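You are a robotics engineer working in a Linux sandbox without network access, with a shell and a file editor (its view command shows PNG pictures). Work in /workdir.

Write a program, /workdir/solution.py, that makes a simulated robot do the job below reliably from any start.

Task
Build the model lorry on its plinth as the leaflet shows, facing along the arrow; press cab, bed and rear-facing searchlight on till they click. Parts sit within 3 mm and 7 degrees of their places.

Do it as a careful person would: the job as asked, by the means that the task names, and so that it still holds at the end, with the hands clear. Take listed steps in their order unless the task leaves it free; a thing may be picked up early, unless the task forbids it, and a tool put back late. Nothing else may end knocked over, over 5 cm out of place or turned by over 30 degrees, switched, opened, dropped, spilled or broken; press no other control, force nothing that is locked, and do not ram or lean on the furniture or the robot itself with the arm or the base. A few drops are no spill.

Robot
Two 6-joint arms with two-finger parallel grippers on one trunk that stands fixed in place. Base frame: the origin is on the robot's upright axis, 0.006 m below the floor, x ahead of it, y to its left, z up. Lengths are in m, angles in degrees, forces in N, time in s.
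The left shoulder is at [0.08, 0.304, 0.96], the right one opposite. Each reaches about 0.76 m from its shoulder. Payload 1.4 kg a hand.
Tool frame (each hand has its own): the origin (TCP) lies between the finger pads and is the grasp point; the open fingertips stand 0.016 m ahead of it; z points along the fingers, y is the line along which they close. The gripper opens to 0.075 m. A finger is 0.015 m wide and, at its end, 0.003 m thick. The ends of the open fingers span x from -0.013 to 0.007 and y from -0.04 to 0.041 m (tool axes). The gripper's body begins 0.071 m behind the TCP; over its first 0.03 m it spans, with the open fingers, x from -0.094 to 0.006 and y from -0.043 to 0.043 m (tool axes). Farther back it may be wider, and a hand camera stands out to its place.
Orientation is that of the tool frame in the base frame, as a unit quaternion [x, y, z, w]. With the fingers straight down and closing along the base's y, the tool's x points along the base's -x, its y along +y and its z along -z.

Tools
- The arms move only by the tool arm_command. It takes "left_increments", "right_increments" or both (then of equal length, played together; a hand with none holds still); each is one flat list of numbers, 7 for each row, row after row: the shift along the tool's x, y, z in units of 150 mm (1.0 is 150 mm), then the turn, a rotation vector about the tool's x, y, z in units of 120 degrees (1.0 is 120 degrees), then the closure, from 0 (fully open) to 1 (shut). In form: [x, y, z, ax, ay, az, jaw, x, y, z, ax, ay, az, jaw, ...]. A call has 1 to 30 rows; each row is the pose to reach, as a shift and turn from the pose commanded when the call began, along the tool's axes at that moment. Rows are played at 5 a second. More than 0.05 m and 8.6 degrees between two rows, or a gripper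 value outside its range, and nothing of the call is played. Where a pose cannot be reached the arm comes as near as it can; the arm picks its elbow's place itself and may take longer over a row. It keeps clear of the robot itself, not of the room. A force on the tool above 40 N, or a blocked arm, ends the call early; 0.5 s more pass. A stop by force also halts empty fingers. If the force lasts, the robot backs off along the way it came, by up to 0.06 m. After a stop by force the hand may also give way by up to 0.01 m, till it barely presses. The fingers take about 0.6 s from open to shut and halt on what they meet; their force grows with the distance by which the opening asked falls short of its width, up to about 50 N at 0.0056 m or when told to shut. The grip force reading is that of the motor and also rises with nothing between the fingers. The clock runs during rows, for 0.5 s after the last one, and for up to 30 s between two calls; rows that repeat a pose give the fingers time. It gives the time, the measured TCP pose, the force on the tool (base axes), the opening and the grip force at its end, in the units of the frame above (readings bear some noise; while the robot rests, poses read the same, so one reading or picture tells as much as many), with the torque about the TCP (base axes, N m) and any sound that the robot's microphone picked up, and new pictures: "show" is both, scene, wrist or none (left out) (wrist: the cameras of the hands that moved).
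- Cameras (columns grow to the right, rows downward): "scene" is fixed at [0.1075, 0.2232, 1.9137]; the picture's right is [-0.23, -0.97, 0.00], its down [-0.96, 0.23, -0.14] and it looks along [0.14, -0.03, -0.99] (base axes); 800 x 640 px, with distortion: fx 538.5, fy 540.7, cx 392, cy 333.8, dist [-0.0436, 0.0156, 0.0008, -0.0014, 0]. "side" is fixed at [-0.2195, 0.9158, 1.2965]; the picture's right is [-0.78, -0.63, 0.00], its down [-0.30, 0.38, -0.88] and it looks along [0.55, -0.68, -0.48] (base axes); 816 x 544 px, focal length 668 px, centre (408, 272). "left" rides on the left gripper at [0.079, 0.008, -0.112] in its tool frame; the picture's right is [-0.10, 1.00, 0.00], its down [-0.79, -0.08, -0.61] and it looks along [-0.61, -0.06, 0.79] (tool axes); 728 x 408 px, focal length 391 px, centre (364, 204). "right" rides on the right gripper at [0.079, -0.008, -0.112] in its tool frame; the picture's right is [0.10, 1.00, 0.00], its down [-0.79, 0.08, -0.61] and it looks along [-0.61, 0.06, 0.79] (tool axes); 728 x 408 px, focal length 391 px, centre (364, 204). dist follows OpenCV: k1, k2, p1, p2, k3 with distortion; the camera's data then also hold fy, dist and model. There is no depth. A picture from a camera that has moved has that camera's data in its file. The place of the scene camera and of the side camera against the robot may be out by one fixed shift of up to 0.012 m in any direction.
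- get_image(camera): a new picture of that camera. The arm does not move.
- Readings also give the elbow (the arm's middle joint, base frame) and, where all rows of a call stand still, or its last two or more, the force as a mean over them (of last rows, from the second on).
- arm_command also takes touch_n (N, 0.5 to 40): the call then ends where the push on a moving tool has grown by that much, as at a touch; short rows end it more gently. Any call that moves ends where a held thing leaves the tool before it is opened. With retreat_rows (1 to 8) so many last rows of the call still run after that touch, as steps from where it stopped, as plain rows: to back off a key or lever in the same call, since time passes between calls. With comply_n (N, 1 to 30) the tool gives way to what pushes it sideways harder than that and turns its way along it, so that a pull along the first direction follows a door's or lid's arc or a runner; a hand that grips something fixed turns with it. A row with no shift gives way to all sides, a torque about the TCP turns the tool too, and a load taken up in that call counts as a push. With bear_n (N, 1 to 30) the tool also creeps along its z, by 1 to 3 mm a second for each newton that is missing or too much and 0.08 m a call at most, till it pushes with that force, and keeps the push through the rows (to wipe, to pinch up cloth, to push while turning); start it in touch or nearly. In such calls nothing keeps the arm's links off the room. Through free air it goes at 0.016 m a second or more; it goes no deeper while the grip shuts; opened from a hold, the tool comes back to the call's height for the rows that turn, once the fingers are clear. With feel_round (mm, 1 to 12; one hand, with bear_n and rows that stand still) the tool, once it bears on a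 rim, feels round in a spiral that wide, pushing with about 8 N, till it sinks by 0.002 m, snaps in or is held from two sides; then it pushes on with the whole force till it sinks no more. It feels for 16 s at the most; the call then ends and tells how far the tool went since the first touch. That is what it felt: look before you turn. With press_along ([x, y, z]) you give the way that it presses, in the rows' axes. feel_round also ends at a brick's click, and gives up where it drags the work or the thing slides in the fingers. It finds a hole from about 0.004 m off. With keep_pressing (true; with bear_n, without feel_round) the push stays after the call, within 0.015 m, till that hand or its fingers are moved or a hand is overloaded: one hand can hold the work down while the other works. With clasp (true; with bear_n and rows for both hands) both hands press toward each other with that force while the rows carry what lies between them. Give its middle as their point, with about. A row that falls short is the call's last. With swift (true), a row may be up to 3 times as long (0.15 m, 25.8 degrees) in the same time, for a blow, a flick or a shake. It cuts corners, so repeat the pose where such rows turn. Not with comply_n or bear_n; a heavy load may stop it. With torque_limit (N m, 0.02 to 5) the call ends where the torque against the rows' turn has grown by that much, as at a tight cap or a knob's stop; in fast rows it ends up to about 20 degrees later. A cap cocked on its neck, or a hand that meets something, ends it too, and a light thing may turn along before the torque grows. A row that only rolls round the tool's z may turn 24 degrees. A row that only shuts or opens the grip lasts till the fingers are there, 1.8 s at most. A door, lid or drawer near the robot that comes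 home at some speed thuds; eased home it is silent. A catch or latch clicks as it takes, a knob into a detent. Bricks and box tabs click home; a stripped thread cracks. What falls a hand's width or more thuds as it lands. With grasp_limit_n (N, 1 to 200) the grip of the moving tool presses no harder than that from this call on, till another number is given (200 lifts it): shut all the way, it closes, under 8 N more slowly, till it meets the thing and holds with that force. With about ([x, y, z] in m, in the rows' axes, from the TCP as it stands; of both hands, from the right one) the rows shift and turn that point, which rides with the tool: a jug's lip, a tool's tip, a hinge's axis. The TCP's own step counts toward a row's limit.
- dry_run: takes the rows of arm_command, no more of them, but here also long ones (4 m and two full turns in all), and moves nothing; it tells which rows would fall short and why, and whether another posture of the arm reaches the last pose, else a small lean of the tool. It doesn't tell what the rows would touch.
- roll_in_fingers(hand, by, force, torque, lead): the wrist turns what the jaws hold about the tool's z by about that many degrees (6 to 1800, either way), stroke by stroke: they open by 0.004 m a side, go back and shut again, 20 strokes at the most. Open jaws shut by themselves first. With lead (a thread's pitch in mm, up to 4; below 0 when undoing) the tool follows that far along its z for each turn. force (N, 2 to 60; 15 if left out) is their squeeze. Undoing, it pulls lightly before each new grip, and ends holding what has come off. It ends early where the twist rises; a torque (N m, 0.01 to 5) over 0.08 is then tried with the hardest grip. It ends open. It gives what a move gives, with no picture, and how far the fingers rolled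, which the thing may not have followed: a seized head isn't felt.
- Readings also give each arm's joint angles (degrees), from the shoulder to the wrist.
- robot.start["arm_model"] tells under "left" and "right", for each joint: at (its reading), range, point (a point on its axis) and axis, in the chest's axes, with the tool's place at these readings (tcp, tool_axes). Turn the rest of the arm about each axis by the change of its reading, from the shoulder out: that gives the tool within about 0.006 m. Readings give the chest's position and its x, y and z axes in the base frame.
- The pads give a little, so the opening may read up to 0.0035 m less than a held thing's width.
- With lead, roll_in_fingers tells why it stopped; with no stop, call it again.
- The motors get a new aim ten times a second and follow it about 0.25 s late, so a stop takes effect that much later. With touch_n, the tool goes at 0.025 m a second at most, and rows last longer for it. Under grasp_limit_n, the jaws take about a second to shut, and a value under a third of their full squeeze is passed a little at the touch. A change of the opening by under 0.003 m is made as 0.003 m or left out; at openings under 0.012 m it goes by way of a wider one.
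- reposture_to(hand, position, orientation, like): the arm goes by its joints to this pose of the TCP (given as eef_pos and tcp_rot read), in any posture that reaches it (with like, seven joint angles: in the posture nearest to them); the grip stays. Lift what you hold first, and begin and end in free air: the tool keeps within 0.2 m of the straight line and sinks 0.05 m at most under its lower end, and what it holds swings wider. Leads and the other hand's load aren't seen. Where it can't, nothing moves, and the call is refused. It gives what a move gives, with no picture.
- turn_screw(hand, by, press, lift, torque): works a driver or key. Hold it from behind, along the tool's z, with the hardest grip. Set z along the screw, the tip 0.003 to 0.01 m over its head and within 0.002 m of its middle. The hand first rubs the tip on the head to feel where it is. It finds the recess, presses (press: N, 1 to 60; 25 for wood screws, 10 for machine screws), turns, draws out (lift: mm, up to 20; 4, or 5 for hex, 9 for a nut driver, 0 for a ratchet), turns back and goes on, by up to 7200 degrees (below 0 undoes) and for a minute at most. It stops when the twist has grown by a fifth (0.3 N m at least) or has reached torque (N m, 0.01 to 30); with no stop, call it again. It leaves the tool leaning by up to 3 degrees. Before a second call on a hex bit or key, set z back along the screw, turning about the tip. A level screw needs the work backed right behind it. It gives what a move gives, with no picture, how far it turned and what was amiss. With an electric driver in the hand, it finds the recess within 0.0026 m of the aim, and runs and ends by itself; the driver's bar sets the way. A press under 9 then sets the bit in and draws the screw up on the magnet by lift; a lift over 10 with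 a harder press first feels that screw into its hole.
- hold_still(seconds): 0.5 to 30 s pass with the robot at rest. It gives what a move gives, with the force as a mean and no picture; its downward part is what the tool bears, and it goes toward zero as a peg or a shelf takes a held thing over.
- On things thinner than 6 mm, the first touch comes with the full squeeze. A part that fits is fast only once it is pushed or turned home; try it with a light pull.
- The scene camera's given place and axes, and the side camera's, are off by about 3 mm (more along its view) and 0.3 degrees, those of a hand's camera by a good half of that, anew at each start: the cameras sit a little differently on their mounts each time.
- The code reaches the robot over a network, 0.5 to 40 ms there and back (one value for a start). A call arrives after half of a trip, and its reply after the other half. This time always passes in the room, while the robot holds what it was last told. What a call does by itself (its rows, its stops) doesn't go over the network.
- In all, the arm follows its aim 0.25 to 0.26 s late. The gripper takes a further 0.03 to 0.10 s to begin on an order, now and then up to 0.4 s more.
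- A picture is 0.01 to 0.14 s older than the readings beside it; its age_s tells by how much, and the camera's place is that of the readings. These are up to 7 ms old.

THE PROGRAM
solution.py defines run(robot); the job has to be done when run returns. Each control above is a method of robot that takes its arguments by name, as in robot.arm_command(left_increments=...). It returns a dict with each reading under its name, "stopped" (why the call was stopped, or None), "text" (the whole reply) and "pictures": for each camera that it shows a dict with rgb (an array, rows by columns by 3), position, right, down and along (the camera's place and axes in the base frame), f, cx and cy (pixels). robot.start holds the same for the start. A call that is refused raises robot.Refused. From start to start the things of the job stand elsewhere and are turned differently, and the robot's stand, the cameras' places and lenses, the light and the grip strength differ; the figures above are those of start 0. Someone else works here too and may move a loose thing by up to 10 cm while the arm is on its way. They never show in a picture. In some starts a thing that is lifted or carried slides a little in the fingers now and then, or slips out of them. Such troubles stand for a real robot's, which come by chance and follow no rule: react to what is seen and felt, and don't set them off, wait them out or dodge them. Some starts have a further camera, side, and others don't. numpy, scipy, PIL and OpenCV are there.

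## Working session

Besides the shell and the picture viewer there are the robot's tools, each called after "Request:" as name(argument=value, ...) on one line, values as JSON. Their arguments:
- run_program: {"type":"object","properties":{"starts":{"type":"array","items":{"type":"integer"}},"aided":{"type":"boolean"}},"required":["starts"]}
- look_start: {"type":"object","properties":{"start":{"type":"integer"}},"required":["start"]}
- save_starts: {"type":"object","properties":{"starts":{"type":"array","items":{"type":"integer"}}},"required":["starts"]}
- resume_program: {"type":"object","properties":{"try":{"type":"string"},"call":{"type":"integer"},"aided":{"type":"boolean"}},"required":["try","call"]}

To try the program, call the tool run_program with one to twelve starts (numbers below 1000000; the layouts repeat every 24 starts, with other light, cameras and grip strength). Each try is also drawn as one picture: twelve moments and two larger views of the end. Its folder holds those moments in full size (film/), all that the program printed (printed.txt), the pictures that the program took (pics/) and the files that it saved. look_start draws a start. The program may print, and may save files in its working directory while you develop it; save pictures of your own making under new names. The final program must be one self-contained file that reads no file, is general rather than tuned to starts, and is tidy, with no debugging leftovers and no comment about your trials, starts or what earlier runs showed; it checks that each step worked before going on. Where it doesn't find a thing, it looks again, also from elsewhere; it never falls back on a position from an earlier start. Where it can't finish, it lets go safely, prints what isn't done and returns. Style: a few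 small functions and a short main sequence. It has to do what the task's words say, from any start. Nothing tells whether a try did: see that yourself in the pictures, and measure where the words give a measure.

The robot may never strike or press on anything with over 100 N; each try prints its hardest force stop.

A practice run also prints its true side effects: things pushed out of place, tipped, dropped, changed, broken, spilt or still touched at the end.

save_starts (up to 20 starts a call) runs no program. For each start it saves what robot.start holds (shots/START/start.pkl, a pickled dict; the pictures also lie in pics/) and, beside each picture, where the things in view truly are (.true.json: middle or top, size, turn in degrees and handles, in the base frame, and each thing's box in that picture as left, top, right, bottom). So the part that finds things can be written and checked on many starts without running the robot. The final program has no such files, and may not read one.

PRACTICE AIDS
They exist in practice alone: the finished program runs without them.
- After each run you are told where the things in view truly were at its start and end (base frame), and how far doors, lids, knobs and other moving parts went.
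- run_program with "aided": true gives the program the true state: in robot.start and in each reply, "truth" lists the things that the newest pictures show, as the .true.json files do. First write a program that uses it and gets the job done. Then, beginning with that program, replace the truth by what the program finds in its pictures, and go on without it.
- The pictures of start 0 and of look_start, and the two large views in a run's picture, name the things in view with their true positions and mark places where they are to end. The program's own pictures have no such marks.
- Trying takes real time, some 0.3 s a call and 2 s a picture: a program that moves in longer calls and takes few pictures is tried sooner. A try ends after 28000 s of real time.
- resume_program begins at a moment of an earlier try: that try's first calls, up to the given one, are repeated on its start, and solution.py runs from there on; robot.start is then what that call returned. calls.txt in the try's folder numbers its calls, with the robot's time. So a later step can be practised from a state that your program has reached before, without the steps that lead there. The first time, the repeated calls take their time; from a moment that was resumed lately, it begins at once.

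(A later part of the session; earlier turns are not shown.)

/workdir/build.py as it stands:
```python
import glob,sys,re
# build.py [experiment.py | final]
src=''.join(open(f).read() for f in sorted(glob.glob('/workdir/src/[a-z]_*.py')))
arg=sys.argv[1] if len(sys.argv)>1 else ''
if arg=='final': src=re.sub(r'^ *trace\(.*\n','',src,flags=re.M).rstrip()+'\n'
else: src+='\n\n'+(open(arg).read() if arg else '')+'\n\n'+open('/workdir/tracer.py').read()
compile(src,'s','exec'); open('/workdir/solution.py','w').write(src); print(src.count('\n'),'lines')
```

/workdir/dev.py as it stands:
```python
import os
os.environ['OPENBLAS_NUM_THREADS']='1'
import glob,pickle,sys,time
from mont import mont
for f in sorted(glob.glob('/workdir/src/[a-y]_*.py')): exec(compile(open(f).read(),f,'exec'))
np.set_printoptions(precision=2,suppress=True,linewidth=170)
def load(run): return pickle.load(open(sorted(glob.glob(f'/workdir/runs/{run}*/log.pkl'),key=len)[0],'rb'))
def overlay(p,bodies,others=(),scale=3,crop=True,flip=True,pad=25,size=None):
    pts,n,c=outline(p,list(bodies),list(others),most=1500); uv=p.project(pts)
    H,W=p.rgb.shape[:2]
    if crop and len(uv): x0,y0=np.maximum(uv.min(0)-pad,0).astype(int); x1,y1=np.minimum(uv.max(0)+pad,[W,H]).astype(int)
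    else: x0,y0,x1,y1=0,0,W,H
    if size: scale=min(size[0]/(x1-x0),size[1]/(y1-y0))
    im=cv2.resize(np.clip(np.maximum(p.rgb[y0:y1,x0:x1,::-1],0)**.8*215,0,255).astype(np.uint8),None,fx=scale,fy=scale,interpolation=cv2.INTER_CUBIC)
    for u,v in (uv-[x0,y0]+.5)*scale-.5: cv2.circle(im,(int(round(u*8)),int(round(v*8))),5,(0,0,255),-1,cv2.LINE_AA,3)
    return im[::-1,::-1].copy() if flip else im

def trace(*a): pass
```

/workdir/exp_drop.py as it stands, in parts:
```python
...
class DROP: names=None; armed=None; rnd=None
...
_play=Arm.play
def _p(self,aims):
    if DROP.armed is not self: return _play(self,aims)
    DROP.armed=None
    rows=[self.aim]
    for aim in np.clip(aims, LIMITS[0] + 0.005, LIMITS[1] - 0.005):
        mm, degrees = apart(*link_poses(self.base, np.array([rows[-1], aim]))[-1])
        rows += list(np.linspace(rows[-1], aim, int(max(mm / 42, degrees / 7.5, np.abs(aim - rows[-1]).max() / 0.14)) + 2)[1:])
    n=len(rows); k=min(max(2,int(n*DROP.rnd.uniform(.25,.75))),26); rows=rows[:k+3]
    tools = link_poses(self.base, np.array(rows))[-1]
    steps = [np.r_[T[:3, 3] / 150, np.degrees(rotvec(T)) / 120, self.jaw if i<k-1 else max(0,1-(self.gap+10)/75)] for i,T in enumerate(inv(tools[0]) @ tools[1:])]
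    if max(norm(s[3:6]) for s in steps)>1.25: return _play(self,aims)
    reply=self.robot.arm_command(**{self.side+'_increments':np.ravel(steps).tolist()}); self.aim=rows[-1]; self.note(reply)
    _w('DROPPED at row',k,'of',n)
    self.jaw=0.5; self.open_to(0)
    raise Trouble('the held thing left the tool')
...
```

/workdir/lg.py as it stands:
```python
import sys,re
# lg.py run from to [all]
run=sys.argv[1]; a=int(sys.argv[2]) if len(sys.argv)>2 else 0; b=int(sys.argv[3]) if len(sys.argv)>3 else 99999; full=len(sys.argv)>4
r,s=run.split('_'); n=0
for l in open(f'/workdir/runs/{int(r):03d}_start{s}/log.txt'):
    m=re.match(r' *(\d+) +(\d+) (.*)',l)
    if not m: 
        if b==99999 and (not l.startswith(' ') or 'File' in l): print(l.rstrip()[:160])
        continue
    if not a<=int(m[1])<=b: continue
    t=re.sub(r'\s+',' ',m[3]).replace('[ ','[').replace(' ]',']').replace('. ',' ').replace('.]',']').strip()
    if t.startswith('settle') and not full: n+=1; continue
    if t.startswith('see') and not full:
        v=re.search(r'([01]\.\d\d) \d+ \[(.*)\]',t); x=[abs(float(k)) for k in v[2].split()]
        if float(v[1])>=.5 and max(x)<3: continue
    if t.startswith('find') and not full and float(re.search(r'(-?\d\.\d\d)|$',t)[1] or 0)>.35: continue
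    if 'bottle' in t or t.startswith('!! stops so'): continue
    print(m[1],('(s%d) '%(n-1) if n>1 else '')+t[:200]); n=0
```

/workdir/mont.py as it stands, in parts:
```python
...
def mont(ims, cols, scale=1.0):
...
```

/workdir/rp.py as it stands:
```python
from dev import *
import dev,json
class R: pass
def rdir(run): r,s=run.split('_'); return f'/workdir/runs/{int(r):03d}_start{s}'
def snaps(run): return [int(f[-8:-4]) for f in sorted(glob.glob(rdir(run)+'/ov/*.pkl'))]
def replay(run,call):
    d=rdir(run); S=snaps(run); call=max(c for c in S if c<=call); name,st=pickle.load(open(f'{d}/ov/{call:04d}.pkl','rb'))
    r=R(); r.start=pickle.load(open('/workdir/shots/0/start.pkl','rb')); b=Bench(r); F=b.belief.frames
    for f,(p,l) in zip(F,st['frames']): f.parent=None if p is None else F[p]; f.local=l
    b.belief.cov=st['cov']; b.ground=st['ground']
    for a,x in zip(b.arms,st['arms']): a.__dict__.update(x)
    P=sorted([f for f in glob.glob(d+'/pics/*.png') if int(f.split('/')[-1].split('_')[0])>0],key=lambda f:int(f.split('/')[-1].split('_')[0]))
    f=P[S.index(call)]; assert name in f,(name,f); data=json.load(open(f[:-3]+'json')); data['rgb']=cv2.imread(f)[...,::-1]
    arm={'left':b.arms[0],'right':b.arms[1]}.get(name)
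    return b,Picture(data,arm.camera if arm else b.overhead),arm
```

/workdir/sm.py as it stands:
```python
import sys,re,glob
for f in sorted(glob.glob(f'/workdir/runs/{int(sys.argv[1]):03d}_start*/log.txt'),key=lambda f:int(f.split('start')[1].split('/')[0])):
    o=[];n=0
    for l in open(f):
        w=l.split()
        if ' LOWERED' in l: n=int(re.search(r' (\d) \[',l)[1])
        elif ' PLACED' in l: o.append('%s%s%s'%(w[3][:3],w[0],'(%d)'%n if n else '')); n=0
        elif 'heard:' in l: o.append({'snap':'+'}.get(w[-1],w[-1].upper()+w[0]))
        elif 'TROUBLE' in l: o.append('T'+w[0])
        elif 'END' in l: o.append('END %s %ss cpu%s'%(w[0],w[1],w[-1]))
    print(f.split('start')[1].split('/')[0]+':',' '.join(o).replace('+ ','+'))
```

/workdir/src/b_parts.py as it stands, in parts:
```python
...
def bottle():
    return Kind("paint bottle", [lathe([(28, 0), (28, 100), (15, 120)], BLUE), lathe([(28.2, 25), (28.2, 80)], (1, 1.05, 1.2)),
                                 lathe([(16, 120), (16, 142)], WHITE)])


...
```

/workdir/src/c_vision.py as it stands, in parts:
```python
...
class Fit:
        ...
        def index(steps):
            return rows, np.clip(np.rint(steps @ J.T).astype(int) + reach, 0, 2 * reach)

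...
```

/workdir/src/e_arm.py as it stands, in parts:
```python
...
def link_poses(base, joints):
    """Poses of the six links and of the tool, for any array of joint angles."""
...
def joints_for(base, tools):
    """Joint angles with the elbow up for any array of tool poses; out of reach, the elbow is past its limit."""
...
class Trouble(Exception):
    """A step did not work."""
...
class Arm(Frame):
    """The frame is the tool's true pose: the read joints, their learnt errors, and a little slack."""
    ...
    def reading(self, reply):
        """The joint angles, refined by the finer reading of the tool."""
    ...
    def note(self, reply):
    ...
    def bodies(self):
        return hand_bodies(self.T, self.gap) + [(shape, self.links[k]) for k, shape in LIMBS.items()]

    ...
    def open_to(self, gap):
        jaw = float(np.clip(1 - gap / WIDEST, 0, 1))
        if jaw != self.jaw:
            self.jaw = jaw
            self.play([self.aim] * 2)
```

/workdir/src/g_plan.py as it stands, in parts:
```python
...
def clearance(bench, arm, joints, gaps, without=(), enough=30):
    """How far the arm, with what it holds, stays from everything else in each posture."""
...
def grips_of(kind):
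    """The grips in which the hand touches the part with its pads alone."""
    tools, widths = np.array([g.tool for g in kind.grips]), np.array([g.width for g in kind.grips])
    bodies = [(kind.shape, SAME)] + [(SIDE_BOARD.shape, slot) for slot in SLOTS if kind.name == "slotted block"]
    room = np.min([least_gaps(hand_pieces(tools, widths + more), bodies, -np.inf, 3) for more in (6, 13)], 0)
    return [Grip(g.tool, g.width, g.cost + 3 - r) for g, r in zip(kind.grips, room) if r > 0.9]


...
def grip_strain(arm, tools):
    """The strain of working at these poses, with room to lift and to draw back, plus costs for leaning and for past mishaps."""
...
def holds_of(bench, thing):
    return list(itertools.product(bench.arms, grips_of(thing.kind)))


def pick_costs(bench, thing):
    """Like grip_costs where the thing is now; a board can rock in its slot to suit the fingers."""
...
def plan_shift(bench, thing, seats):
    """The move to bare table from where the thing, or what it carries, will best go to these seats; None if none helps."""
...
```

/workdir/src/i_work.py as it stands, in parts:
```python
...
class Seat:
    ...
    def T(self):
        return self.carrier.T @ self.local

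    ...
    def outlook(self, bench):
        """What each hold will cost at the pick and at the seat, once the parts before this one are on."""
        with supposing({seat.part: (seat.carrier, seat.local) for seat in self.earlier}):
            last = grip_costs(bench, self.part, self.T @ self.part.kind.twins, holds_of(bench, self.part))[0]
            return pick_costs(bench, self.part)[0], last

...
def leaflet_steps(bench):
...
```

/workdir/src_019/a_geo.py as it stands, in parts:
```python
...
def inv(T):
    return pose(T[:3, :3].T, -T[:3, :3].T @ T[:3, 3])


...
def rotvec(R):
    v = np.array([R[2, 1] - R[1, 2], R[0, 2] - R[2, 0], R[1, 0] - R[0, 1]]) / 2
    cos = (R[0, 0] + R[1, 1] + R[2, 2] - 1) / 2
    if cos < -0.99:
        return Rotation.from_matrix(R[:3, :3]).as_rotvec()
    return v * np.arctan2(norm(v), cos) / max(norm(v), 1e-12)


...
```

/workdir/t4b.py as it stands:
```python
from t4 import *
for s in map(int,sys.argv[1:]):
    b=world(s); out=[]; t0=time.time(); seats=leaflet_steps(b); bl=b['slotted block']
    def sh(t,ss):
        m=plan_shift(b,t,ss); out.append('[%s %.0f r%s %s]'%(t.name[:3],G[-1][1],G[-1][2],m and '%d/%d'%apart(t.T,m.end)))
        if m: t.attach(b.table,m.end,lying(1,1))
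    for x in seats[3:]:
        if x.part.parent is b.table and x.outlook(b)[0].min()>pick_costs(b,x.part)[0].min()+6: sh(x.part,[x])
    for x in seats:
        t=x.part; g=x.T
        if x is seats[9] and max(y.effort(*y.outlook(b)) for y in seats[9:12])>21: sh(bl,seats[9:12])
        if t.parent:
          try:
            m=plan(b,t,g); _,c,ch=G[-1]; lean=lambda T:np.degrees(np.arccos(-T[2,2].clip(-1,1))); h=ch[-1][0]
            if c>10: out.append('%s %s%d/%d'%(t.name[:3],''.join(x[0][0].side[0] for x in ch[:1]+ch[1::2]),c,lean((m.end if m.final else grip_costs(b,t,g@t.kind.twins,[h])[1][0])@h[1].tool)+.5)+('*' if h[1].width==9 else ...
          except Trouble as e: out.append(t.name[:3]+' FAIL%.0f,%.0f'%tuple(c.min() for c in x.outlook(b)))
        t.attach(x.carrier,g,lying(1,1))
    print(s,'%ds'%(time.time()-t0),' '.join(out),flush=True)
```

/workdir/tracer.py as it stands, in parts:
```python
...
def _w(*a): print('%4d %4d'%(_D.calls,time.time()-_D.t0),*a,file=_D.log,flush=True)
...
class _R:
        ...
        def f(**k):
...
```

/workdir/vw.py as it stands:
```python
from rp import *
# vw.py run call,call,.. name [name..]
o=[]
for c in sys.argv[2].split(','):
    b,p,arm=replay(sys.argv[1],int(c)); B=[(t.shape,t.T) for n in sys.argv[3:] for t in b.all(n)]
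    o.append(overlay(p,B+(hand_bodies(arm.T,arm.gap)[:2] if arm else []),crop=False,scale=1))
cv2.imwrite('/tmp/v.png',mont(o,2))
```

```bash
cd /workdir && python3 - <<'EOF'
s=open('exp_drop.py').read()
i=s.index('    rows=[self.aim]')
s=s[:i]+'''    n=len(aims); k=int(n*DROP.rnd.uniform(.15,.8))
    if n<12: return _play(self,aims)
    k=max(k,5); _play(self,aims[:k-3]); rows=[self.aim,*aims[k-3:k+2]]
    tools = link_poses(self.base, np.array(rows))[-1]
    steps = [np.r_[T[:3, 3] / 150, np.degrees(rotvec(T)) / 120, self.jaw if i<2 else max(0,1-(self.gap+12)/75)] for i,T in enumerate(inv(tools[0]) @ tools[1:])]
    reply=self.robot.arm_command(**{self.side+'_increments':np.ravel(steps).tolist()}); self.aim=self.reading(reply) if reply['stopped'] else rows[-1]; self.note(reply)
    _w('DROPPED at row',k,'of',n)
    self.jaw=0.5; self.open_to(75); self.open_to(0)
    raise Trouble('the held thing left the tool')
Arm.play=_p
'''
open('exp_drop.py','w').write(s)
EOF
python3 build.py exp_drop.py
```

```text
2249 lines
```

Request:
run_program(starts=[44,45,47,27,32,33,48,49])

```text
start 44: the program ran to its end; ended at 2450 s after 2323 calls; force stops 0; side effects: none; picture: runs/023_start44/film.png
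truly, at the start (base frame, m): wheel axle middle [0.372, 0.442, 0.753], turned 38.0 degrees; wheel axle middle [0.29, 0.292, 0.753], turned 18.0 degrees; wheel axle middle [0.354, 0.564, 0.753], turned -166.0 degrees; lorry chassis middle [0.15, 0.564, 0.75], turned -49.0 degrees; model radiator middle [0.44, -0.271, 0.752], turned 102.0 degrees; lorry bonnet middle [0.303, -0.224, 0.75], turned 164.0 degrees; spare wheel middle [0.373, 0.003, 0.739], turned -3.0 degrees; side board middle [0.467, -0.066, 0.754], turned -106.0 degrees; side board middle [0.502, -0.076, 0.754], turned -106.0 degrees; tail board middle [0.536, -0.086, 0.754], turned -106.0 degrees; lorry cab middle [0.304, 0.109, 0.756], turned 21.0 degrees; lorry bed middle [0.36, -0.101, 0.757], turned 9.0 degrees; searchlight middle [0.476, 0.036, 0.75], turned -83.0 degrees; slotted block middle [0.502, -0.076, 0.741], turned -106.0 degrees; leaflet middle [0.673, 0.193, 0.865], turned -79.0 degrees
truly, at the end (base frame, m): wheel axle middle [0.423, 0.126, 0.767], turned 103.0 degrees; wheel axle middle [0.385, 0.286, 0.767], turned 103.0 degrees; wheel axle middle [0.412, 0.173, 0.767], turned 103.0 degrees; lorry chassis middle [0.401, 0.216, 0.779], turned -77.0 degrees; model radiator middle [0.377, 0.316, 0.807], turned -78.0 degrees; lorry bonnet middle [0.385, 0.283, 0.805], turned 103.0 degrees; spare wheel middle [0.42, 0.135, 0.81], turned 1.0 degrees; side board middle [0.454, 0.164, 0.817], turned 103.0 degrees; side board middle [0.377, 0.146, 0.817], turned 103.0 degrees; tail board middle [0.428, 0.099, 0.817], turned -167.0 degrees; lorry cab middle [0.396, 0.239, 0.82], turned -77.0 degrees; lorry bed middle [0.416, 0.152, 0.812], turned -77.0 degrees; searchlight middle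 [0.411, 0.173, 0.849], turned -78.0 degrees
Setback: the held thing left the tool
Setback: the chassis does not go in
Setback: the held thing left the tool
Setback: the held thing left the tool
Setback: the held thing left the tool
Setback: the held thing left the tool
The lorry is built.

start 45: the program ran to its end; ended at 2184 s after 1917 calls; force stops 0; side effects: none; picture: runs/023_start45/film.png
truly, at the start (base frame, m): wheel axle middle [0.525, 0.353, 0.752], turned -81.0 degrees; wheel axle middle [0.387, 0.22, 0.752], turned 114.0 degrees; wheel axle middle [0.494, 0.504, 0.752], turned 157.0 degrees; lorry chassis middle [0.325, 0.474, 0.749], turned 67.0 degrees; model radiator middle [0.261, 0.056, 0.751], turned 62.0 degrees; lorry bonnet middle [0.251, 0.18, 0.749], turned 58.0 degrees; spare wheel middle [0.318, 0.124, 0.738], turned -93.0 degrees; side board middle [0.463, -0.144, 0.753], turned -98.0 degrees; side board middle [0.499, -0.149, 0.753], turned -98.0 degrees; tail board middle [0.534, -0.154, 0.753], turned -98.0 degrees; lorry cab middle [0.447, -0.365, 0.755], turned -29.0 degrees; lorry bed middle [0.309, -0.175, 0.756], turned 121.0 degrees; searchlight middle [0.217, -0.317, 0.749], turned 118.0 degrees; slotted block middle [0.499, -0.149, 0.74], turned -98.0 degrees; leaflet middle [0.738, 0.108, 0.864], turned -88.0 degrees
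truly, at the end (base frame, m): wheel axle middle [0.43, -0.1, 0.752], turned 103.0 degrees; wheel axle middle [0.448, 0.123, 0.767], turned -95.0 degrees; wheel axle middle [0.427, 0.013, 0.769], turned -94.0 degrees; lorry chassis middle [0.659, -0.201, 0.749], turned -178.0 degrees; model radiator middle [0.762, -0.196, 0.777], turned -177.0 degrees; lorry bonnet middle [0.729, -0.198, 0.775], turned 2.0 degrees; spare wheel middle [0.576, -0.204, 0.78], turned -25.0 degrees; side board middle [0.598, -0.244, 0.787], turned -178.0 degrees; side board middle [0.415, -0.132, 0.734], turned 48.0 degrees; tail board middle [0.535, -0.149, 0.753], turned -97.0 degrees; lorry cab middle [0.682, -0.2, 0.79], turned -177.0 degrees; lorry bed middle [0.594, -0.203, 0.782], turned -178.0 degrees; searchlight middle [0.217, -0.317, 0.749], turned 118.0 degrees
Setback: the held thing left the tool
Setback: the held thing left the tool
Setback: the held thing left the tool
Setback: the held thing left the tool
Setback: the grip on the side board failed
Setback: the held thing left the tool
Setback: no way to bring the side board to its place
Setback: the grip on the side board failed
Setback: no way to bring the side board to its place
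Setback: the fingers do not get round the side board
Setback: no way to bring the side board to its place
Setback: the side board is not where it was
Setback: the bonnet is not where it was
Setback: the bonnet is not where it was
Setback: the bonnet is not where it was
Not done: bonnet, radiator, spare wheel, side board, side board, tail board, searchlight

start 47: the program ran to its end; ended at 1805 s after 1726 calls; force stops 0; side effects: none; picture: runs/023_start47/film.png
truly, at the start (base frame, m): wheel axle middle [0.456, 0.503, 0.763], turned 164.0 degrees; wheel axle middle [0.479, 0.232, 0.763], turned 86.0 degrees; wheel axle middle [0.358, 0.042, 0.763], turned -9.0 degrees; lorry chassis middle [0.29, 0.318, 0.759], turned -98.0 degrees; model radiator middle [0.577, -0.551, 0.762], turned 106.0 degrees; lorry bonnet middle [0.483, -0.255, 0.76], turned -64.0 degrees; spare wheel middle [0.273, -0.064, 0.749], turned -125.0 degrees; side board middle [0.554, -0.301, 0.764], turned -79.0 degrees; side board middle [0.59, -0.295, 0.764], turned -79.0 degrees; tail board middle [0.625, -0.288, 0.764], turned -79.0 degrees; lorry cab middle [0.355, -0.363, 0.766], turned 101.0 degrees; lorry bed middle [0.352, -0.189, 0.767], turned -79.0 degrees; searchlight middle [0.479, -0.361, 0.76], turned -26.0 degrees; slotted block middle [0.59, -0.295, 0.75], turned -79.0 degrees; leaflet middle [0.691, 0.09, 0.875], turned -76.0 degrees
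truly, at the end (base frame, m): wheel axle middle [0.474, -0.066, 0.777], turned 94.0 degrees; wheel axle middle [0.477, -0.115, 0.777], turned 94.0 degrees; wheel axle middle [0.467, 0.049, 0.777], turned 94.0 degrees; lorry chassis middle [0.471, -0.022, 0.789], turned -86.0 degrees; model radiator middle [0.464, 0.08, 0.817], turned -86.0 degrees; lorry bonnet middle [0.466, 0.048, 0.815], turned 94.0 degrees; spare wheel middle [0.476, -0.106, 0.82], turned -65.0 degrees; side board middle [0.515, -0.083, 0.827], turned -87.0 degrees; side board middle [0.435, -0.087, 0.827], turned -87.0 degrees; tail board middle [0.478, -0.141, 0.828], turned -177.0 degrees; lorry cab middle [0.47, 0.001, 0.83], turned -86.0 degrees; lorry bed middle [0.475, -0.087, 0.822], turned -87.0 degrees; searchlight middle [0.474, -0.066, 0.859], turned -87.0 degrees
Setback: the held thing left the tool
Setback: the held thing left the tool
Setback: the held thing left the tool
Setback: the held thing left the tool
Setback: the held thing left the tool
The lorry is built.

start 27: the program ran to its end; ended at 1791 s after 1518 calls; force stops 0; side effects: none; picture: runs/023_start27/film.png
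truly, at the start (base frame, m): wheel axle middle [0.381, 0.343, 0.768], turned 99.0 degrees; wheel axle middle [0.668, 0.094, 0.768], turned -158.0 degrees; wheel axle middle [0.57, 0.462, 0.768], turned -90.0 degrees; lorry chassis middle [0.385, 0.178, 0.765], turned 86.0 degrees; model radiator middle [0.529, -0.324, 0.767], turned -79.0 degrees; lorry bonnet middle [0.426, -0.007, 0.765], turned -122.0 degrees; spare wheel middle [0.562, 0.344, 0.754], turned 117.0 degrees; side board middle [0.693, -0.208, 0.769], turned -66.0 degrees; side board middle [0.726, -0.193, 0.769], turned -66.0 degrees; tail board middle [0.759, -0.179, 0.769], turned -66.0 degrees; lorry cab middle [0.454, -0.444, 0.771], turned -85.0 degrees; lorry bed middle [0.384, -0.271, 0.772], turned 92.0 degrees; searchlight middle [0.718, -0.37, 0.765], turned -21.0 degrees
truly, at the end (base frame, m): wheel axle middle [0.558, -0.075, 0.782], turned 95.0 degrees; wheel axle middle [0.543, 0.088, 0.782], turned -85.0 degrees; wheel axle middle [0.553, -0.028, 0.782], turned -85.0 degrees; lorry chassis middle [0.549, 0.017, 0.794], turned -85.0 degrees; model radiator middle [0.54, 0.119, 0.822], turned -85.0 degrees; lorry bonnet middle [0.543, 0.086, 0.82], turned -85.0 degrees; spare wheel middle [0.557, -0.067, 0.825], turned 58.0 degrees; side board middle [0.693, -0.208, 0.769], turned -66.0 degrees; side board middle [0.726, -0.193, 0.769], turned -66.0 degrees; tail board middle [0.759, -0.179, 0.769], turned -66.0 degrees; lorry cab middle [0.547, 0.04, 0.835], turned -85.0 degrees; lorry bed middle [0.555, -0.048, 0.827], turned -85.0 degrees; searchlight middle [0.718, -0.37, 0.765], turned -21.0 degrees
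Setback: the held thing left the tool
Setback: the held thing left the tool
Setback: the held thing left the tool
Setback: no way to bring the side board to its place
Setback: no way to bring the side board to its place
Setback: no way to bring the side board to its place
Setback: no way to bring the side board to its place
Setback: no way to bring the side board to its place
Setback: no way to bring the side board to its place
Setback: no way to bring the side board to its place
Setback: no way to bring the side board to its place
Setback: no way to bring the side board to its place
Setback: no way to bring the side board to its place
Not done: side board, side board, tail board, searchlight

start 32: the program ran to its end; ended at 2370 s after 1956 calls; force stops 0; side effects: none; picture: runs/023_start32/film.png
truly, at the start (base frame, m): wheel axle middle [0.557, 0.187, 0.752], turned -159.0 degrees; wheel axle middle [0.58, 0.316, 0.752], turned -102.0 degrees; wheel axle middle [0.631, 0.379, 0.752], turned 77.0 degrees; lorry chassis middle [0.366, 0.301, 0.748], turned -93.0 degrees; model radiator middle [0.549, -0.097, 0.751], turned 102.0 degrees; lorry bonnet middle [0.274, -0.109, 0.749], turned 35.0 degrees; spare wheel middle [0.311, 0.076, 0.738], turned 2.0 degrees; side board middle [0.428, -0.235, 0.753], turned -82.0 degrees; side board middle [0.464, -0.23, 0.753], turned -82.0 degrees; tail board middle [0.5, -0.225, 0.753], turned -82.0 degrees; lorry cab middle [0.209, -0.427, 0.754], turned 90.0 degrees; lorry bed middle [0.299, -0.276, 0.756], turned 10.0 degrees; searchlight middle [0.517, -0.373, 0.748], turned -150.0 degrees; slotted block middle [0.464, -0.23, 0.739], turned -82.0 degrees; leaflet middle [0.744, -0.113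, 0.863], turned -91.0 degrees
truly, at the end (base frame, m): wheel axle middle [0.475, 0.078, 0.766], turned -99.0 degrees; wheel axle middle [0.449, -0.085, 0.766], turned -99.0 degrees; wheel axle middle [0.457, -0.038, 0.766], turned -40.0 degrees; lorry chassis middle [0.464, 0.006, 0.777], turned -99.0 degrees; model radiator middle [0.479, 0.108, 0.806], turned -99.0 degrees; lorry bonnet middle [0.474, 0.075, 0.804], turned 81.0 degrees; spare wheel middle [0.451, -0.076, 0.809], turned -24.0 degrees; side board middle [0.415, -0.049, 0.816], turned -99.0 degrees; side board middle [0.494, -0.061, 0.816], turned 81.0 degrees; tail board middle [0.446, -0.112, 0.816], turned 171.0 degrees; lorry cab middle [0.467, 0.029, 0.819], turned -99.0 degrees; lorry bed middle [0.454, -0.059, 0.811], turned -99.0 degrees; searchlight middle [0.562, -0.079, 0.748], turned -75.0 degrees
Setback: the held thing left the tool
Setback: the held thing left the tool
Setback: the held thing left the tool
Setback: the held thing left the tool
Setback: no way to bring the side board to its place
Setback: no way to bring the side board to its place
Setback: no way to bring the side board to its place
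Setback: no way to bring the side board to its place
Setback: the side board is not where it was
Setback: the held thing left the tool
Setback: no way to bring the searchlight to its place
Setback: no way to bring the searchlight to its place
Setback: no way to bring the searchlight to its place
Setback: no way to bring the searchlight to its place
Setback: no way to bring the searchlight to its place
Setback: no way to bring the searchlight to its place
Setback: no way to bring the searchlight to its place
Setback: no way to bring the searchlight to its place
Setback: no way to bring the searchlight to its place
Not done: searchlight

start 33: the program ran to its end; ended at 2033 s after 1766 calls; force stops 0; side effects: none; picture: runs/023_start33/film.png
truly, at the start (base frame, m): wheel axle middle [0.583, 0.246, 0.752], turned -160.0 degrees; wheel axle middle [0.391, 0.049, 0.752], turned -171.0 degrees; wheel axle middle [0.674, 0.378, 0.752], turned 7.0 degrees; lorry chassis middle [0.411, 0.404, 0.749], turned -92.0 degrees; model radiator middle [0.398, -0.055, 0.751], turned -119.0 degrees; lorry bonnet middle [0.301, -0.044, 0.749], turned -39.0 degrees; spare wheel middle [0.643, 0.091, 0.738], turned 30.0 degrees; side board middle [0.547, -0.321, 0.753], turned -71.0 degrees; side board middle [0.581, -0.309, 0.753], turned -71.0 degrees; tail board middle [0.615, -0.298, 0.753], turned -71.0 degrees; lorry cab middle [0.359, -0.372, 0.755], turned -82.0 degrees; lorry bed middle [0.346, -0.176, 0.756], turned 86.0 degrees; searchlight middle [0.494, -0.203, 0.75], turned -15.0 degrees; slotted block middle [0.581, -0.309, 0.74], turned -71.0 degrees
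truly, at the end (base frame, m): wheel axle middle [0.504, -0.103, 0.766], turned 95.0 degrees; wheel axle middle [0.536, 0.059, 0.766], turned -101.0 degrees; wheel axle middle [0.513, -0.055, 0.766], turned -101.0 degrees; lorry chassis middle [0.521, -0.012, 0.778], turned -101.0 degrees; model radiator middle [0.54, 0.088, 0.806], turned -101.0 degrees; lorry bonnet middle [0.534, 0.056, 0.804], turned 79.0 degrees; spare wheel middle [0.505, -0.094, 0.809], turned 2.0 degrees; side board middle [0.546, -0.321, 0.753], turned -72.0 degrees; side board middle [0.577, -0.204, 0.734], turned 27.0 degrees; tail board middle [0.615, -0.298, 0.753], turned -72.0 degrees; lorry cab middle [0.526, 0.011, 0.819], turned -101.0 degrees; lorry bed middle [0.509, -0.076, 0.811], turned -101.0 degrees; searchlight middle [0.494, -0.203, 0.75], turned -15.0 degrees
Setback: the held thing left the tool
Setback: the held thing left the tool
Setback: the fingers do not get round the bed
Setback: the held thing left the tool
Setback: the held thing left the tool
Setback: no way to bring the side board to its place
Setback: no way to bring the side board to its place
Setback: no way to bring the side board to its place
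Setback: no way to bring the side board to its place
Setback: no way to bring the side board to its place
Setback: no way to bring the side board to its place
Setback: no way to bring the side board to its place
Setback: no way to bring the side board to its place
Setback: no way to bring the side board to its place
Not done: side board, side board, tail board, searchlight

start 48: the program ran to its end; ended at 2794 s after 1671 calls; force stops 0; side effects: none; picture: runs/023_start48/film.png
truly, at the start (base frame, m): wheel axle middle [0.264, 0.182, 0.76], turned 6.0 degrees; wheel axle middle [0.452, 0.456, 0.76], turned 127.0 degrees; wheel axle middle [0.452, 0.626, 0.76], turned 0.0 degrees; lorry chassis middle [0.252, 0.461, 0.757], turned -75.0 degrees; model radiator middle [0.577, 0.029, 0.759], turned 88.0 degrees; lorry bonnet middle [0.455, -0.31, 0.757], turned 100.0 degrees; spare wheel middle [0.113, 0.498, 0.746], turned -135.0 degrees; side board middle [0.532, -0.09, 0.761], turned -100.0 degrees; side board middle [0.568, -0.097, 0.761], turned -100.0 degrees; tail board middle [0.603, -0.103, 0.761], turned -100.0 degrees; lorry cab middle [0.363, -0.183, 0.763], turned 162.0 degrees; lorry bed middle [0.358, 0.019, 0.765], turned 142.0 degrees; searchlight middle [0.545, -0.25, 0.757], turned -56.0 degrees; leaflet middle [0.689, 0.324, 0.872], turned -75.0 degrees; slotted block middle [0.568, -0.097, 0.748], turned -100.0 degrees
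truly, at the end (base frame, m): wheel axle middle [0.396, 0.278, 0.774], turned 104.0 degrees; wheel axle middle [0.438, 0.118, 0.774], turned 105.0 degrees; wheel axle middle [0.426, 0.165, 0.774], turned -76.0 degrees; lorry chassis middle [0.414, 0.208, 0.786], turned -75.0 degrees; model radiator middle [0.388, 0.307, 0.814], turned -75.0 degrees; lorry bonnet middle [0.396, 0.275, 0.812], turned -75.0 degrees; spare wheel middle [0.113, 0.498, 0.746], turned -135.0 degrees; side board middle [0.532, -0.09, 0.761], turned -100.0 degrees; side board middle [0.568, -0.097, 0.761], turned -100.0 degrees; tail board middle [0.603, -0.103, 0.761], turned -100.0 degrees; lorry cab middle [0.408, 0.23, 0.827], turned -75.0 degrees; lorry bed middle [0.351, 0.138, 0.788], turned -79.0 degrees; searchlight middle [0.545, -0.25, 0.757], turned -56.0 degrees
Setback: the held thing left the tool
Setback: the chassis is not where it was
Setback: the held thing left the tool
Setback: the bed is not where it was
Setback: the bed is not to be found
Setback: the bed is not to be found
Setback: the bed is not to be found
Setback: the bed is not to be found
Setback: the bed is not to be found
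Setback: the bed is not to be found
Setback: the bed is not to be found
Setback: the bed is not to be found
Not done: bed, spare wheel, side board, side board, tail board, searchlight

start 49: the program ran to its end; ended at 2542 s after 2286 calls; force stops 0; side effects: none; picture: runs/023_start49/film.png
truly, at the start (base frame, m): wheel axle middle [0.405, 0.188, 0.758], turned -84.0 degrees; wheel axle middle [0.484, 0.314, 0.758], turned 82.0 degrees; wheel axle middle [0.494, 0.439, 0.758], turned -153.0 degrees; lorry chassis middle [0.24, 0.326, 0.755], turned -75.0 degrees; model radiator middle [0.216, -0.036, 0.757], turned 108.0 degrees; lorry bonnet middle [0.32, -0.06, 0.755], turned -103.0 degrees; spare wheel middle [0.512, 0.053, 0.744], turned 174.0 degrees; side board middle [0.517, -0.289, 0.759], turned -89.0 degrees; side board middle [0.553, -0.289, 0.759], turned -89.0 degrees; tail board middle [0.589, -0.288, 0.759], turned -89.0 degrees; lorry cab middle [0.39, -0.296, 0.761], turned -6.0 degrees; lorry bed middle [0.258, -0.234, 0.762], turned 69.0 degrees; searchlight middle [0.417, -0.396, 0.755], turned -76.0 degrees; slotted block middle [0.553, -0.289, 0.746], turned -89.0 degrees; leaflet middle [0.705, -0.041, 0.87], turned -84.0 degrees
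truly, at the end (base frame, m): wheel axle middle [0.405, 0.064, 0.772], turned -86.0 degrees; wheel axle middle [0.417, -0.099, 0.772], turned 94.0 degrees; wheel axle middle [0.414, -0.052, 0.772], turned -86.0 degrees; lorry chassis middle [0.41, -0.008, 0.784], turned -86.0 degrees; model radiator middle [0.402, 0.094, 0.812], turned -86.0 degrees; lorry bonnet middle [0.405, 0.061, 0.81], turned -86.0 degrees; spare wheel middle [0.416, -0.091, 0.815], turned 173.0 degrees; side board middle [0.454, -0.068, 0.822], turned -86.0 degrees; side board middle [0.375, -0.074, 0.822], turned -86.0 degrees; tail board middle [0.418, -0.127, 0.822], turned 4.0 degrees; lorry cab middle [0.408, 0.016, 0.825], turned -86.0 degrees; lorry bed middle [0.415, -0.073, 0.817], turned -86.0 degrees; searchlight middle [0.436, -0.179, 0.755], turned -113.0 degrees
Setback: the held thing left the tool
Setback: the held thing left the tool
Setback: the held thing left the tool
Setback: the held thing left the tool
Setback: the grip on the tail board failed
Setback: the held thing left the tool
Setback: no hand gets a view
Setback: no hand gets a view
Setback: no hand gets a view
Setback: no hand gets a view
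Setback: no hand gets a view
Setback: no hand gets a view
Setback: no hand gets a view
Setback: no hand gets a view
Setback: no hand gets a view
Not done: searchlight
```

```bash
cd /workdir && python3 sm.py 23; grep -a "SHIFT\|REVIEWED" runs/023_start*/log.txt | cut -c14-120; python3 lg.py 23_27 770 830 | head -20
```

```text
27: axl92 axl141 T169 axl216 cha303 bon358 T384 rad477 +cab540 T567 +bed637 spa717 T738 T750 T765 T780 T795 T810 T824 T840 T855 T869 END 883 1489s cpu119
32: axl91 axl139 T166 axl226 T256 cha307 bon360 T394 rad475 +cab544 +bed626 spa682 THUD713 T715 T729 T740 T752 T764 T779 sid876(1) sid929 tai987 THUD1014 T1016 T1026 T1038 T1051 T1064 T1077 T1089 T1102 T1115 T1127 END 1141 2055s cpu161
33: axl116 THUD142 T144 axl191 axl251 T278 cha368 bon421 rad507 +cab575 T642 +bed721 T769 spa841 THUD877 T879 T891 T904 T918 T932 T946 T960 T974 T987 T1002 END 1018 1712s cpu131
44: axl93 axl136 axl178 T202 T399 axl478 cha525 THUD550 T552 bon655 rad744 +cab860 +bed922 THUD946 T948 spa999 sid1062 T1087 sid1171 tai1221 T1251 +sea1361 END 1378 2351s cpu148
45: axl103 axl148 T179 axl236 cha292 bon339 T363 rad424 +cab519 T546 +bed605 spa653 THUD690 T692 T725 sid824 THUD854 T856 T873 T906 T925 T971 T988 T1018 T1067 T1081 T1094 END 1107 1954s cpu137
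47: axl89 axl136 THUD160 T162 axl210 cha268 T293 bon352 rad422 T447 +cab555 +bed615 spa667 THUD701 T703 sid766 sid829 tai892 T928 +sea994 END 1016 1704s cpu126
48: axl82 axl130 axl173 T199 T212 cha254 bon329 rad380(1) +cab437 T468 T481 T535 T599 T662 T725 T787 T852 T915 T981 END 992 2249s cpu423
49: axl106 axl155 axl201 THUD231 T233 cha289 T322 bon453 rad557 +cab653 T682 +bed792 spa863 sid937 sid993 THUD1021 T1023 T1060 tai1144 T1173 T1186 T1201 T1216 T1231 T1246 T1261 T1276 T1291 T1306 END 1322 2177s cpu155
t27/log.txt: 729 1198 SHIFT slotted block inf None
t33/log.txt: 852 1392 SHIFT slotted block inf None
t44/log.txt: 421  731 REVIEWED axle [-13.9  -0.6  -0.5   1.   -0.6 -21.2]
t45/log.txt:1059 1823 REVIEWED bonnet [ 0.2  0.1  0.2 -0.   0.1 -0.3]
t45/log.txt:1059 1824 REVIEWED radiator [ 0.  -0.1  0.   0.1  0.1 -0.1]
t45/log.txt:1059 1824 REVIEWED spare wheel [ 0.   0.8  0.5 -0.6 -0.  -0.4]
t45/log.txt:1059 1824 REVIEWED side board [ 0.1  0.7  0.2 -0.1  0.3  0. ]
780 see r side board 0.94 215 [-1 -0.3 -0.4 3.7 -9.4 -0.2]
780 TROUBLE no way to bring the side board to its place
795 TROUBLE no way to bring the side board to its place
810 TROUBLE no way to bring the side board to its place
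824 TROUBLE no way to bring the side board to its place
```

```bash
cd /workdir && cat > /tmp/c.py <<'EOF'
from rp import *
b,p,arm=replay('23_27',729); seats=leaflet_steps(b); bl=b.block
print(bl.T[:3,3],b.table.T[2,3],[np.degrees(a.errors[:6]) for a in b.arms],[a.errors[12:]*[1,1,1,57,57,57] for a in b.arms])
for c in (1,.75,.5,.25,0.1):
    for a in b.arms: a.caution=c; a.mishaps=[]
    t0=time.time(); f,s=pick_costs(b,bl); h=holds_of(b,bl)[f.argmin()]
    print(c,f.min(),np.isfinite(f).sum(),np.degrees(np.arccos(-(s[f.argmin()]@h[1].tool)[2,2])),[[x.min() for x in s_.outlook(b)] for s_ in seats[9:12]],plan_shift(b,bl,seats[9:12]) is not None,time.time()-t0)
cv2.imwrite('/tmp/v.png',mont([overlay(p,b.bodies(b.arms),crop=False,scale=1),cv2.resize(cv2.imread(sorted(glob.glob('runs/023_start27/film/*'))[-1]),(510,408))],2))
EOF
PYTHONPATH=. python3 /tmp/c.py; python3 t4b.py 3; python3 lg.py 23_45 850 1060 | head -40
```

```text
3 34s cab r10/68 bed rl10/7 [slo 43 r16 352/75] sea rl17/15
850 gripped 3.9 5 [-0.5 -0.4 -0.1 1.2 1 0.1]
854 !! heard: thud
854 DROPPED at row 21 of 42
856 TROUBLE the held thing left the tool
873 doubted
873 see r side board 0.71 271 [-0.7 1.8 4.4 -3.3 -15.4 0.3]
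873 TROUBLE no way to bring the side board to its place
882 see l radiator 0.00 0 [0 0 0 0 0 0]
888 doubted
888 see r side board 0.72 280 [-2.4 1.1 5.7 -3.7 -9.4 1.1]
888 PLAN side board 20.6 [('r', 28, 35), ('l', 5, 40), ('l', 5, 40)]
906 (s12) gripped 0.0 28 [0.6 6.8 4.5 -0.7 -0.1 0.6]
906 TROUBLE the grip on the side board failed
925 doubted
925 see r side board 0.76 286 [-0.5 0.1 2.4 -3.1 -11.6 0.2]
925 TROUBLE no way to bring the side board to its place
939 doubted
939 see r side board 0.74 332 [-1.1 -0.1 3.4 -3.1 -10.1 0.8]
939 PLAN side board 26.7 [('l', 28, 45), ('r', 5, 47), ('r', 5, 10)]
945 see l side board 0.78 203 [0.8 -0.4 -0.2 -1.8 -5.7 -0.3]
971 (s21) TROUBLE the fingers do not get round the side board
988 doubted
988 see r side board 0.76 332 [-1.1 0.1 3.3 -3.8 -10.6 0.7]
988 TROUBLE no way to bring the side board to its place
996 see l spare wheel 0.00 0 [0 0 0 0 0 0]
1000 PLAN side board 20.1 [('r', 28, 45), ('l', 5, 37), ('l', 5, 30)]
1011 (s4) gripped 25.5 28 [0.1 0.8 1 -0.3 0.2 0.6]
1013 see r side board 0.02 231 [0 -0 -0 0 -0 0]
1018 see l side board 0.07 263 [0.2 -0.8 0.8 0.5 0.5 0.4]
1018 TROUBLE the side board is not where it was
1026 see r side board 0.01 231 [-0 0 -0 0 0 -0]
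1028 see r side board 0.01 231 [0 0 0 0 0 -0]
1033 (s4) see r side board 0.01 231 [-0 0 0 0 0 0]
1038 (s4) see r side board 0.01 231 [-0 -0 -0 0 0 -0]
1043 (s4) see r side board 0.01 231 [-0 -0 -0 0 0 0]
1047 (s4) hover [-13.6 -1.9 2.9 -0.4 3.1 0.1]
1048 sunk [-11.6 -1.7 0.3 -0.4 2.7 0.1]
1049 see r side board 0.01 231 [0 0 0 0 0 -0]
1049 LOWERED side board 0 [-11.6 -1.7 0.3 -0.4 2.7 0.1]
1059 see l chassis 0.02 524 [-0.1 0 -0 0 0 0]Traceback (most recent call last):
  File "/tmp/c.py", line 1, in <module>
    from rp import *
  File "/workdir/rp.py", line 1, in <module>
    from dev import *
  File "/workdir/dev.py", line 4, in <module>
    from mont import mont
  File "/workdir/mont.py", line 1, in <module>
    import cv2, numpy as np, sys
ModuleNotFoundError: No module named 'cv2'
```

View /tmp/v.png

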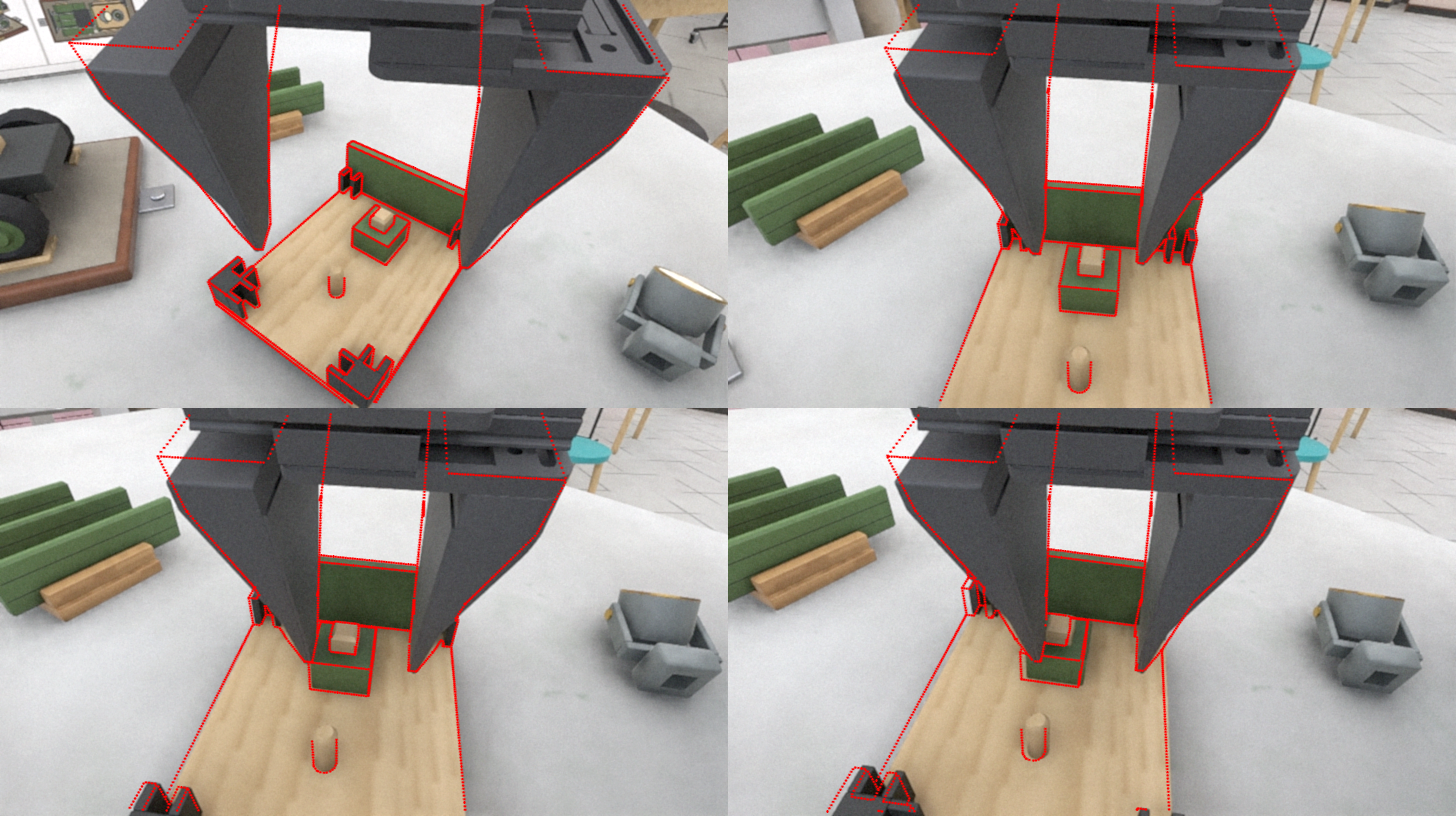

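```bash
cd /workdir && python3 - < /tmp/c.py; python3 vw.py 23_45 888,1000,1013,1018 "side board" && cp /tmp/v.png /tmp/v2.png
```

```text
[ 727.45 -197.7   746.21] 746.3773577512046 [array([-0.46,  0.44,  0.15,  0.32, -3.17, -1.29]), array([-0.16, -0.53,  0.08, -0.8 , -0.36,  1.68])] [array([ 3.44, -2.22,  0.26,  0.01, -0.72, -0.58]), array([-2.68, -1.51,  1.05, -0.25, -0.04, -0.2 ])]
1 12.392590095988053 2 52.37064194913815 [[np.float64(inf), np.float64(inf)], [np.float64(inf), np.float64(3.156328308495975)], [np.float64(10.150380489547953), np.float64(4.081669246165535)]] False 5.1927573680877686
0.75 12.357907658217663 2 52.37064194913815 [[np.float64(inf), np.float64(inf)], [np.float64(inf), np.float64(3.038345614005167)], [np.float64(9.904212536201896), np.float64(4.038949806764904)]] False 5.126160383224487
0.5 12.327033369114703 2 52.37064194913815 [[np.float64(inf), np.float64(inf)], [np.float64(inf), np.float64(2.9386657233172633)], [np.float64(9.728134987614235), np.float64(4.001539852035981)]] False 5.367731332778931
0.25 12.29932852664452 2 52.37064194913815 [[np.float64(inf), np.float64(inf)], [np.float64(inf), np.float64(2.8309102744881685)], [np.float64(9.595508249690221), np.float64(3.9684458845607775)]] False 5.679482460021973
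0.1 12.284013807065111 2 52.37064194913815 [[np.float64(inf), np.float64(inf)], [np.float64(inf), np.float64(2.758858023936727)], [np.float64(9.53041439020648), np.float64(3.950338289689527)]] False 5.325833320617676
```

View /tmp/v2.png

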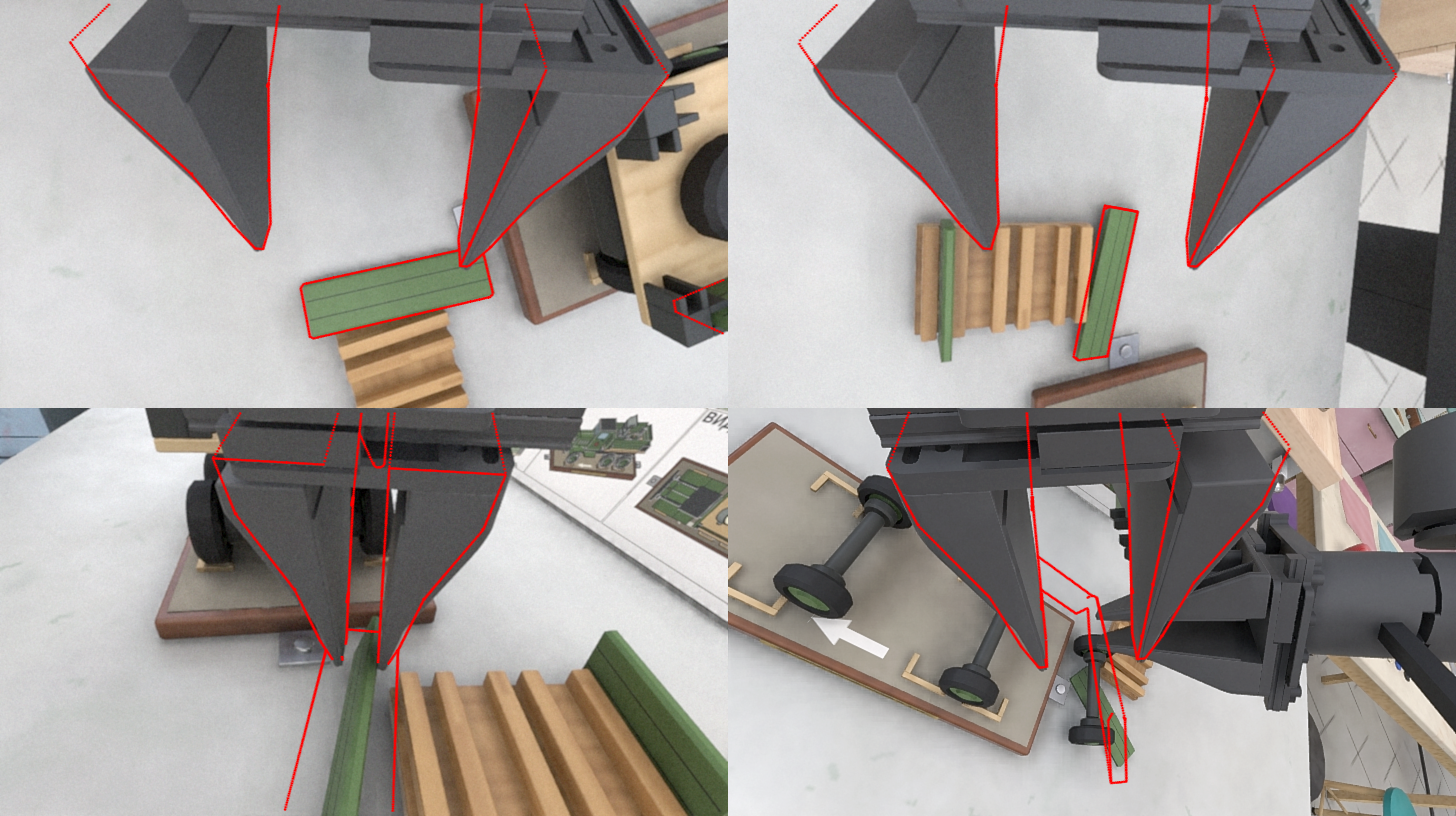

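```bash
cd /workdir && cat > /tmp/c.py <<'EOF'
from rp import *
for run,c in (('23_27',729),('23_33',852)):
    b,p,arm=replay(run,c); seats=leaflet_steps(b); bl=b.block
    print(run,b['leaflet'].T[:3,3],b['paint bottle'].T[:3,3],b['bed'].T[:3,3],[[round(x.min(),1) for x in s_.outlook(b)] for s_ in seats[9:12]])
    for s in seats[9:11]:
        for a in b.arms:
            G=[g for g in grips_of(s.part.kind) if g.width==5]; tools=np.array([s.T@w@g.tool for w in s.part.kind.twins for g in G]); c=grip_strain(a,tools); ok=np.isfinite(c)
            print(s.T[:3,3],a.side,ok.sum(),c[ok])
            if ok.any():
              for n,w in (('all',[]),('noleaf',[b['leaflet']]),('nobed',[b['bed']])): print('  ',n,clearance(b,a,joints_for(a.base,tools[ok]),18,[s.part,*b.arms,*w],15))
EOF
python3 - < /tmp/c.py
```

```text
23_27 [748.31 108.03 748.73] [0. 0. 0.] [555.3  -51.59 800.85] [[np.float64(inf), np.float64(inf)], [np.float64(inf), np.float64(3.2)], [np.float64(10.2), np.float64(4.1)]]
[595.18 -45.06 830.87] left 1 [6.41]
   all [-5.09]
   noleaf [-5.09]
   nobed [-5.09]
[595.18 -45.06 830.87] right 0 []
[515.03 -52.51 831.04] left 3 [4.88 3.78 3.13]
   all [-5.08  2.29  9.04]
   noleaf [-5.08  2.29  9.04]
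   nobed [-5.08  2.29  9.04]
[515.03 -52.51 831.04] right 12 [5.2  3.98 3.1  2.64 3.63 5.26 2.34 2.15 2.47 3.14 4.09 5.33]
   all [ 8.06  8.75  8.14  9.04  9.02  8.31  9.13  8.02  8.05  6.09 -1.97 -2.16]
   noleaf [ 8.06  8.75  8.14  9.04  9.02  8.31  9.13  8.02  8.05  6.09 -1.97 -2.16]
   nobed [8.06 8.75 8.14 9.04 9.02 8.31 9.13 8.02 8.05 6.09 3.36 2.43]
23_33 [724.98 -26.2  733.43] [0. 0. 0.] [508.8  -77.81 786.02] [[np.float64(3.9), np.float64(3.4)], [np.float64(3.2), np.float64(2.2)], [np.float64(5.7), np.float64(3.5)]]
[548.87 -83.13 816.02] left 0 []
[548.87 -83.13 816.02] right 4 [4.91 3.74 2.87 2.46]
   all [ 8.26  9.7  10.1  10.74]
   noleaf [ 8.26  9.7  10.1  10.74]
   nobed [ 8.26  9.7  10.1  10.74]
[469.99 -67.08 816.23] left 8 [3.73 3.37 3.86 4.9  7.42 5.12 4.07 3.51]
   all [ -4.05 -14.71 -12.11 -16.95 -10.29  -4.84   2.16   8.47]
   noleaf [ -4.05 -14.71 -12.11 -16.95 -10.29  -4.84   2.16   8.47]
   nobed [ -4.05 -14.71 -12.11 -16.95 -10.29  -4.84   2.16   8.47]
[469.99 -67.08 816.23] right 7 [4.93 3.63 2.57 1.85 1.42 1.38 2.97]
   all [8.1  8.15 9.16 9.69 8.36 9.01 8.75]
   noleaf [8.1  8.15 9.16 9.69 8.36 9.01 8.75]
   nobed [8.1  8.15 9.16 9.69 8.36 9.01 8.75]
```

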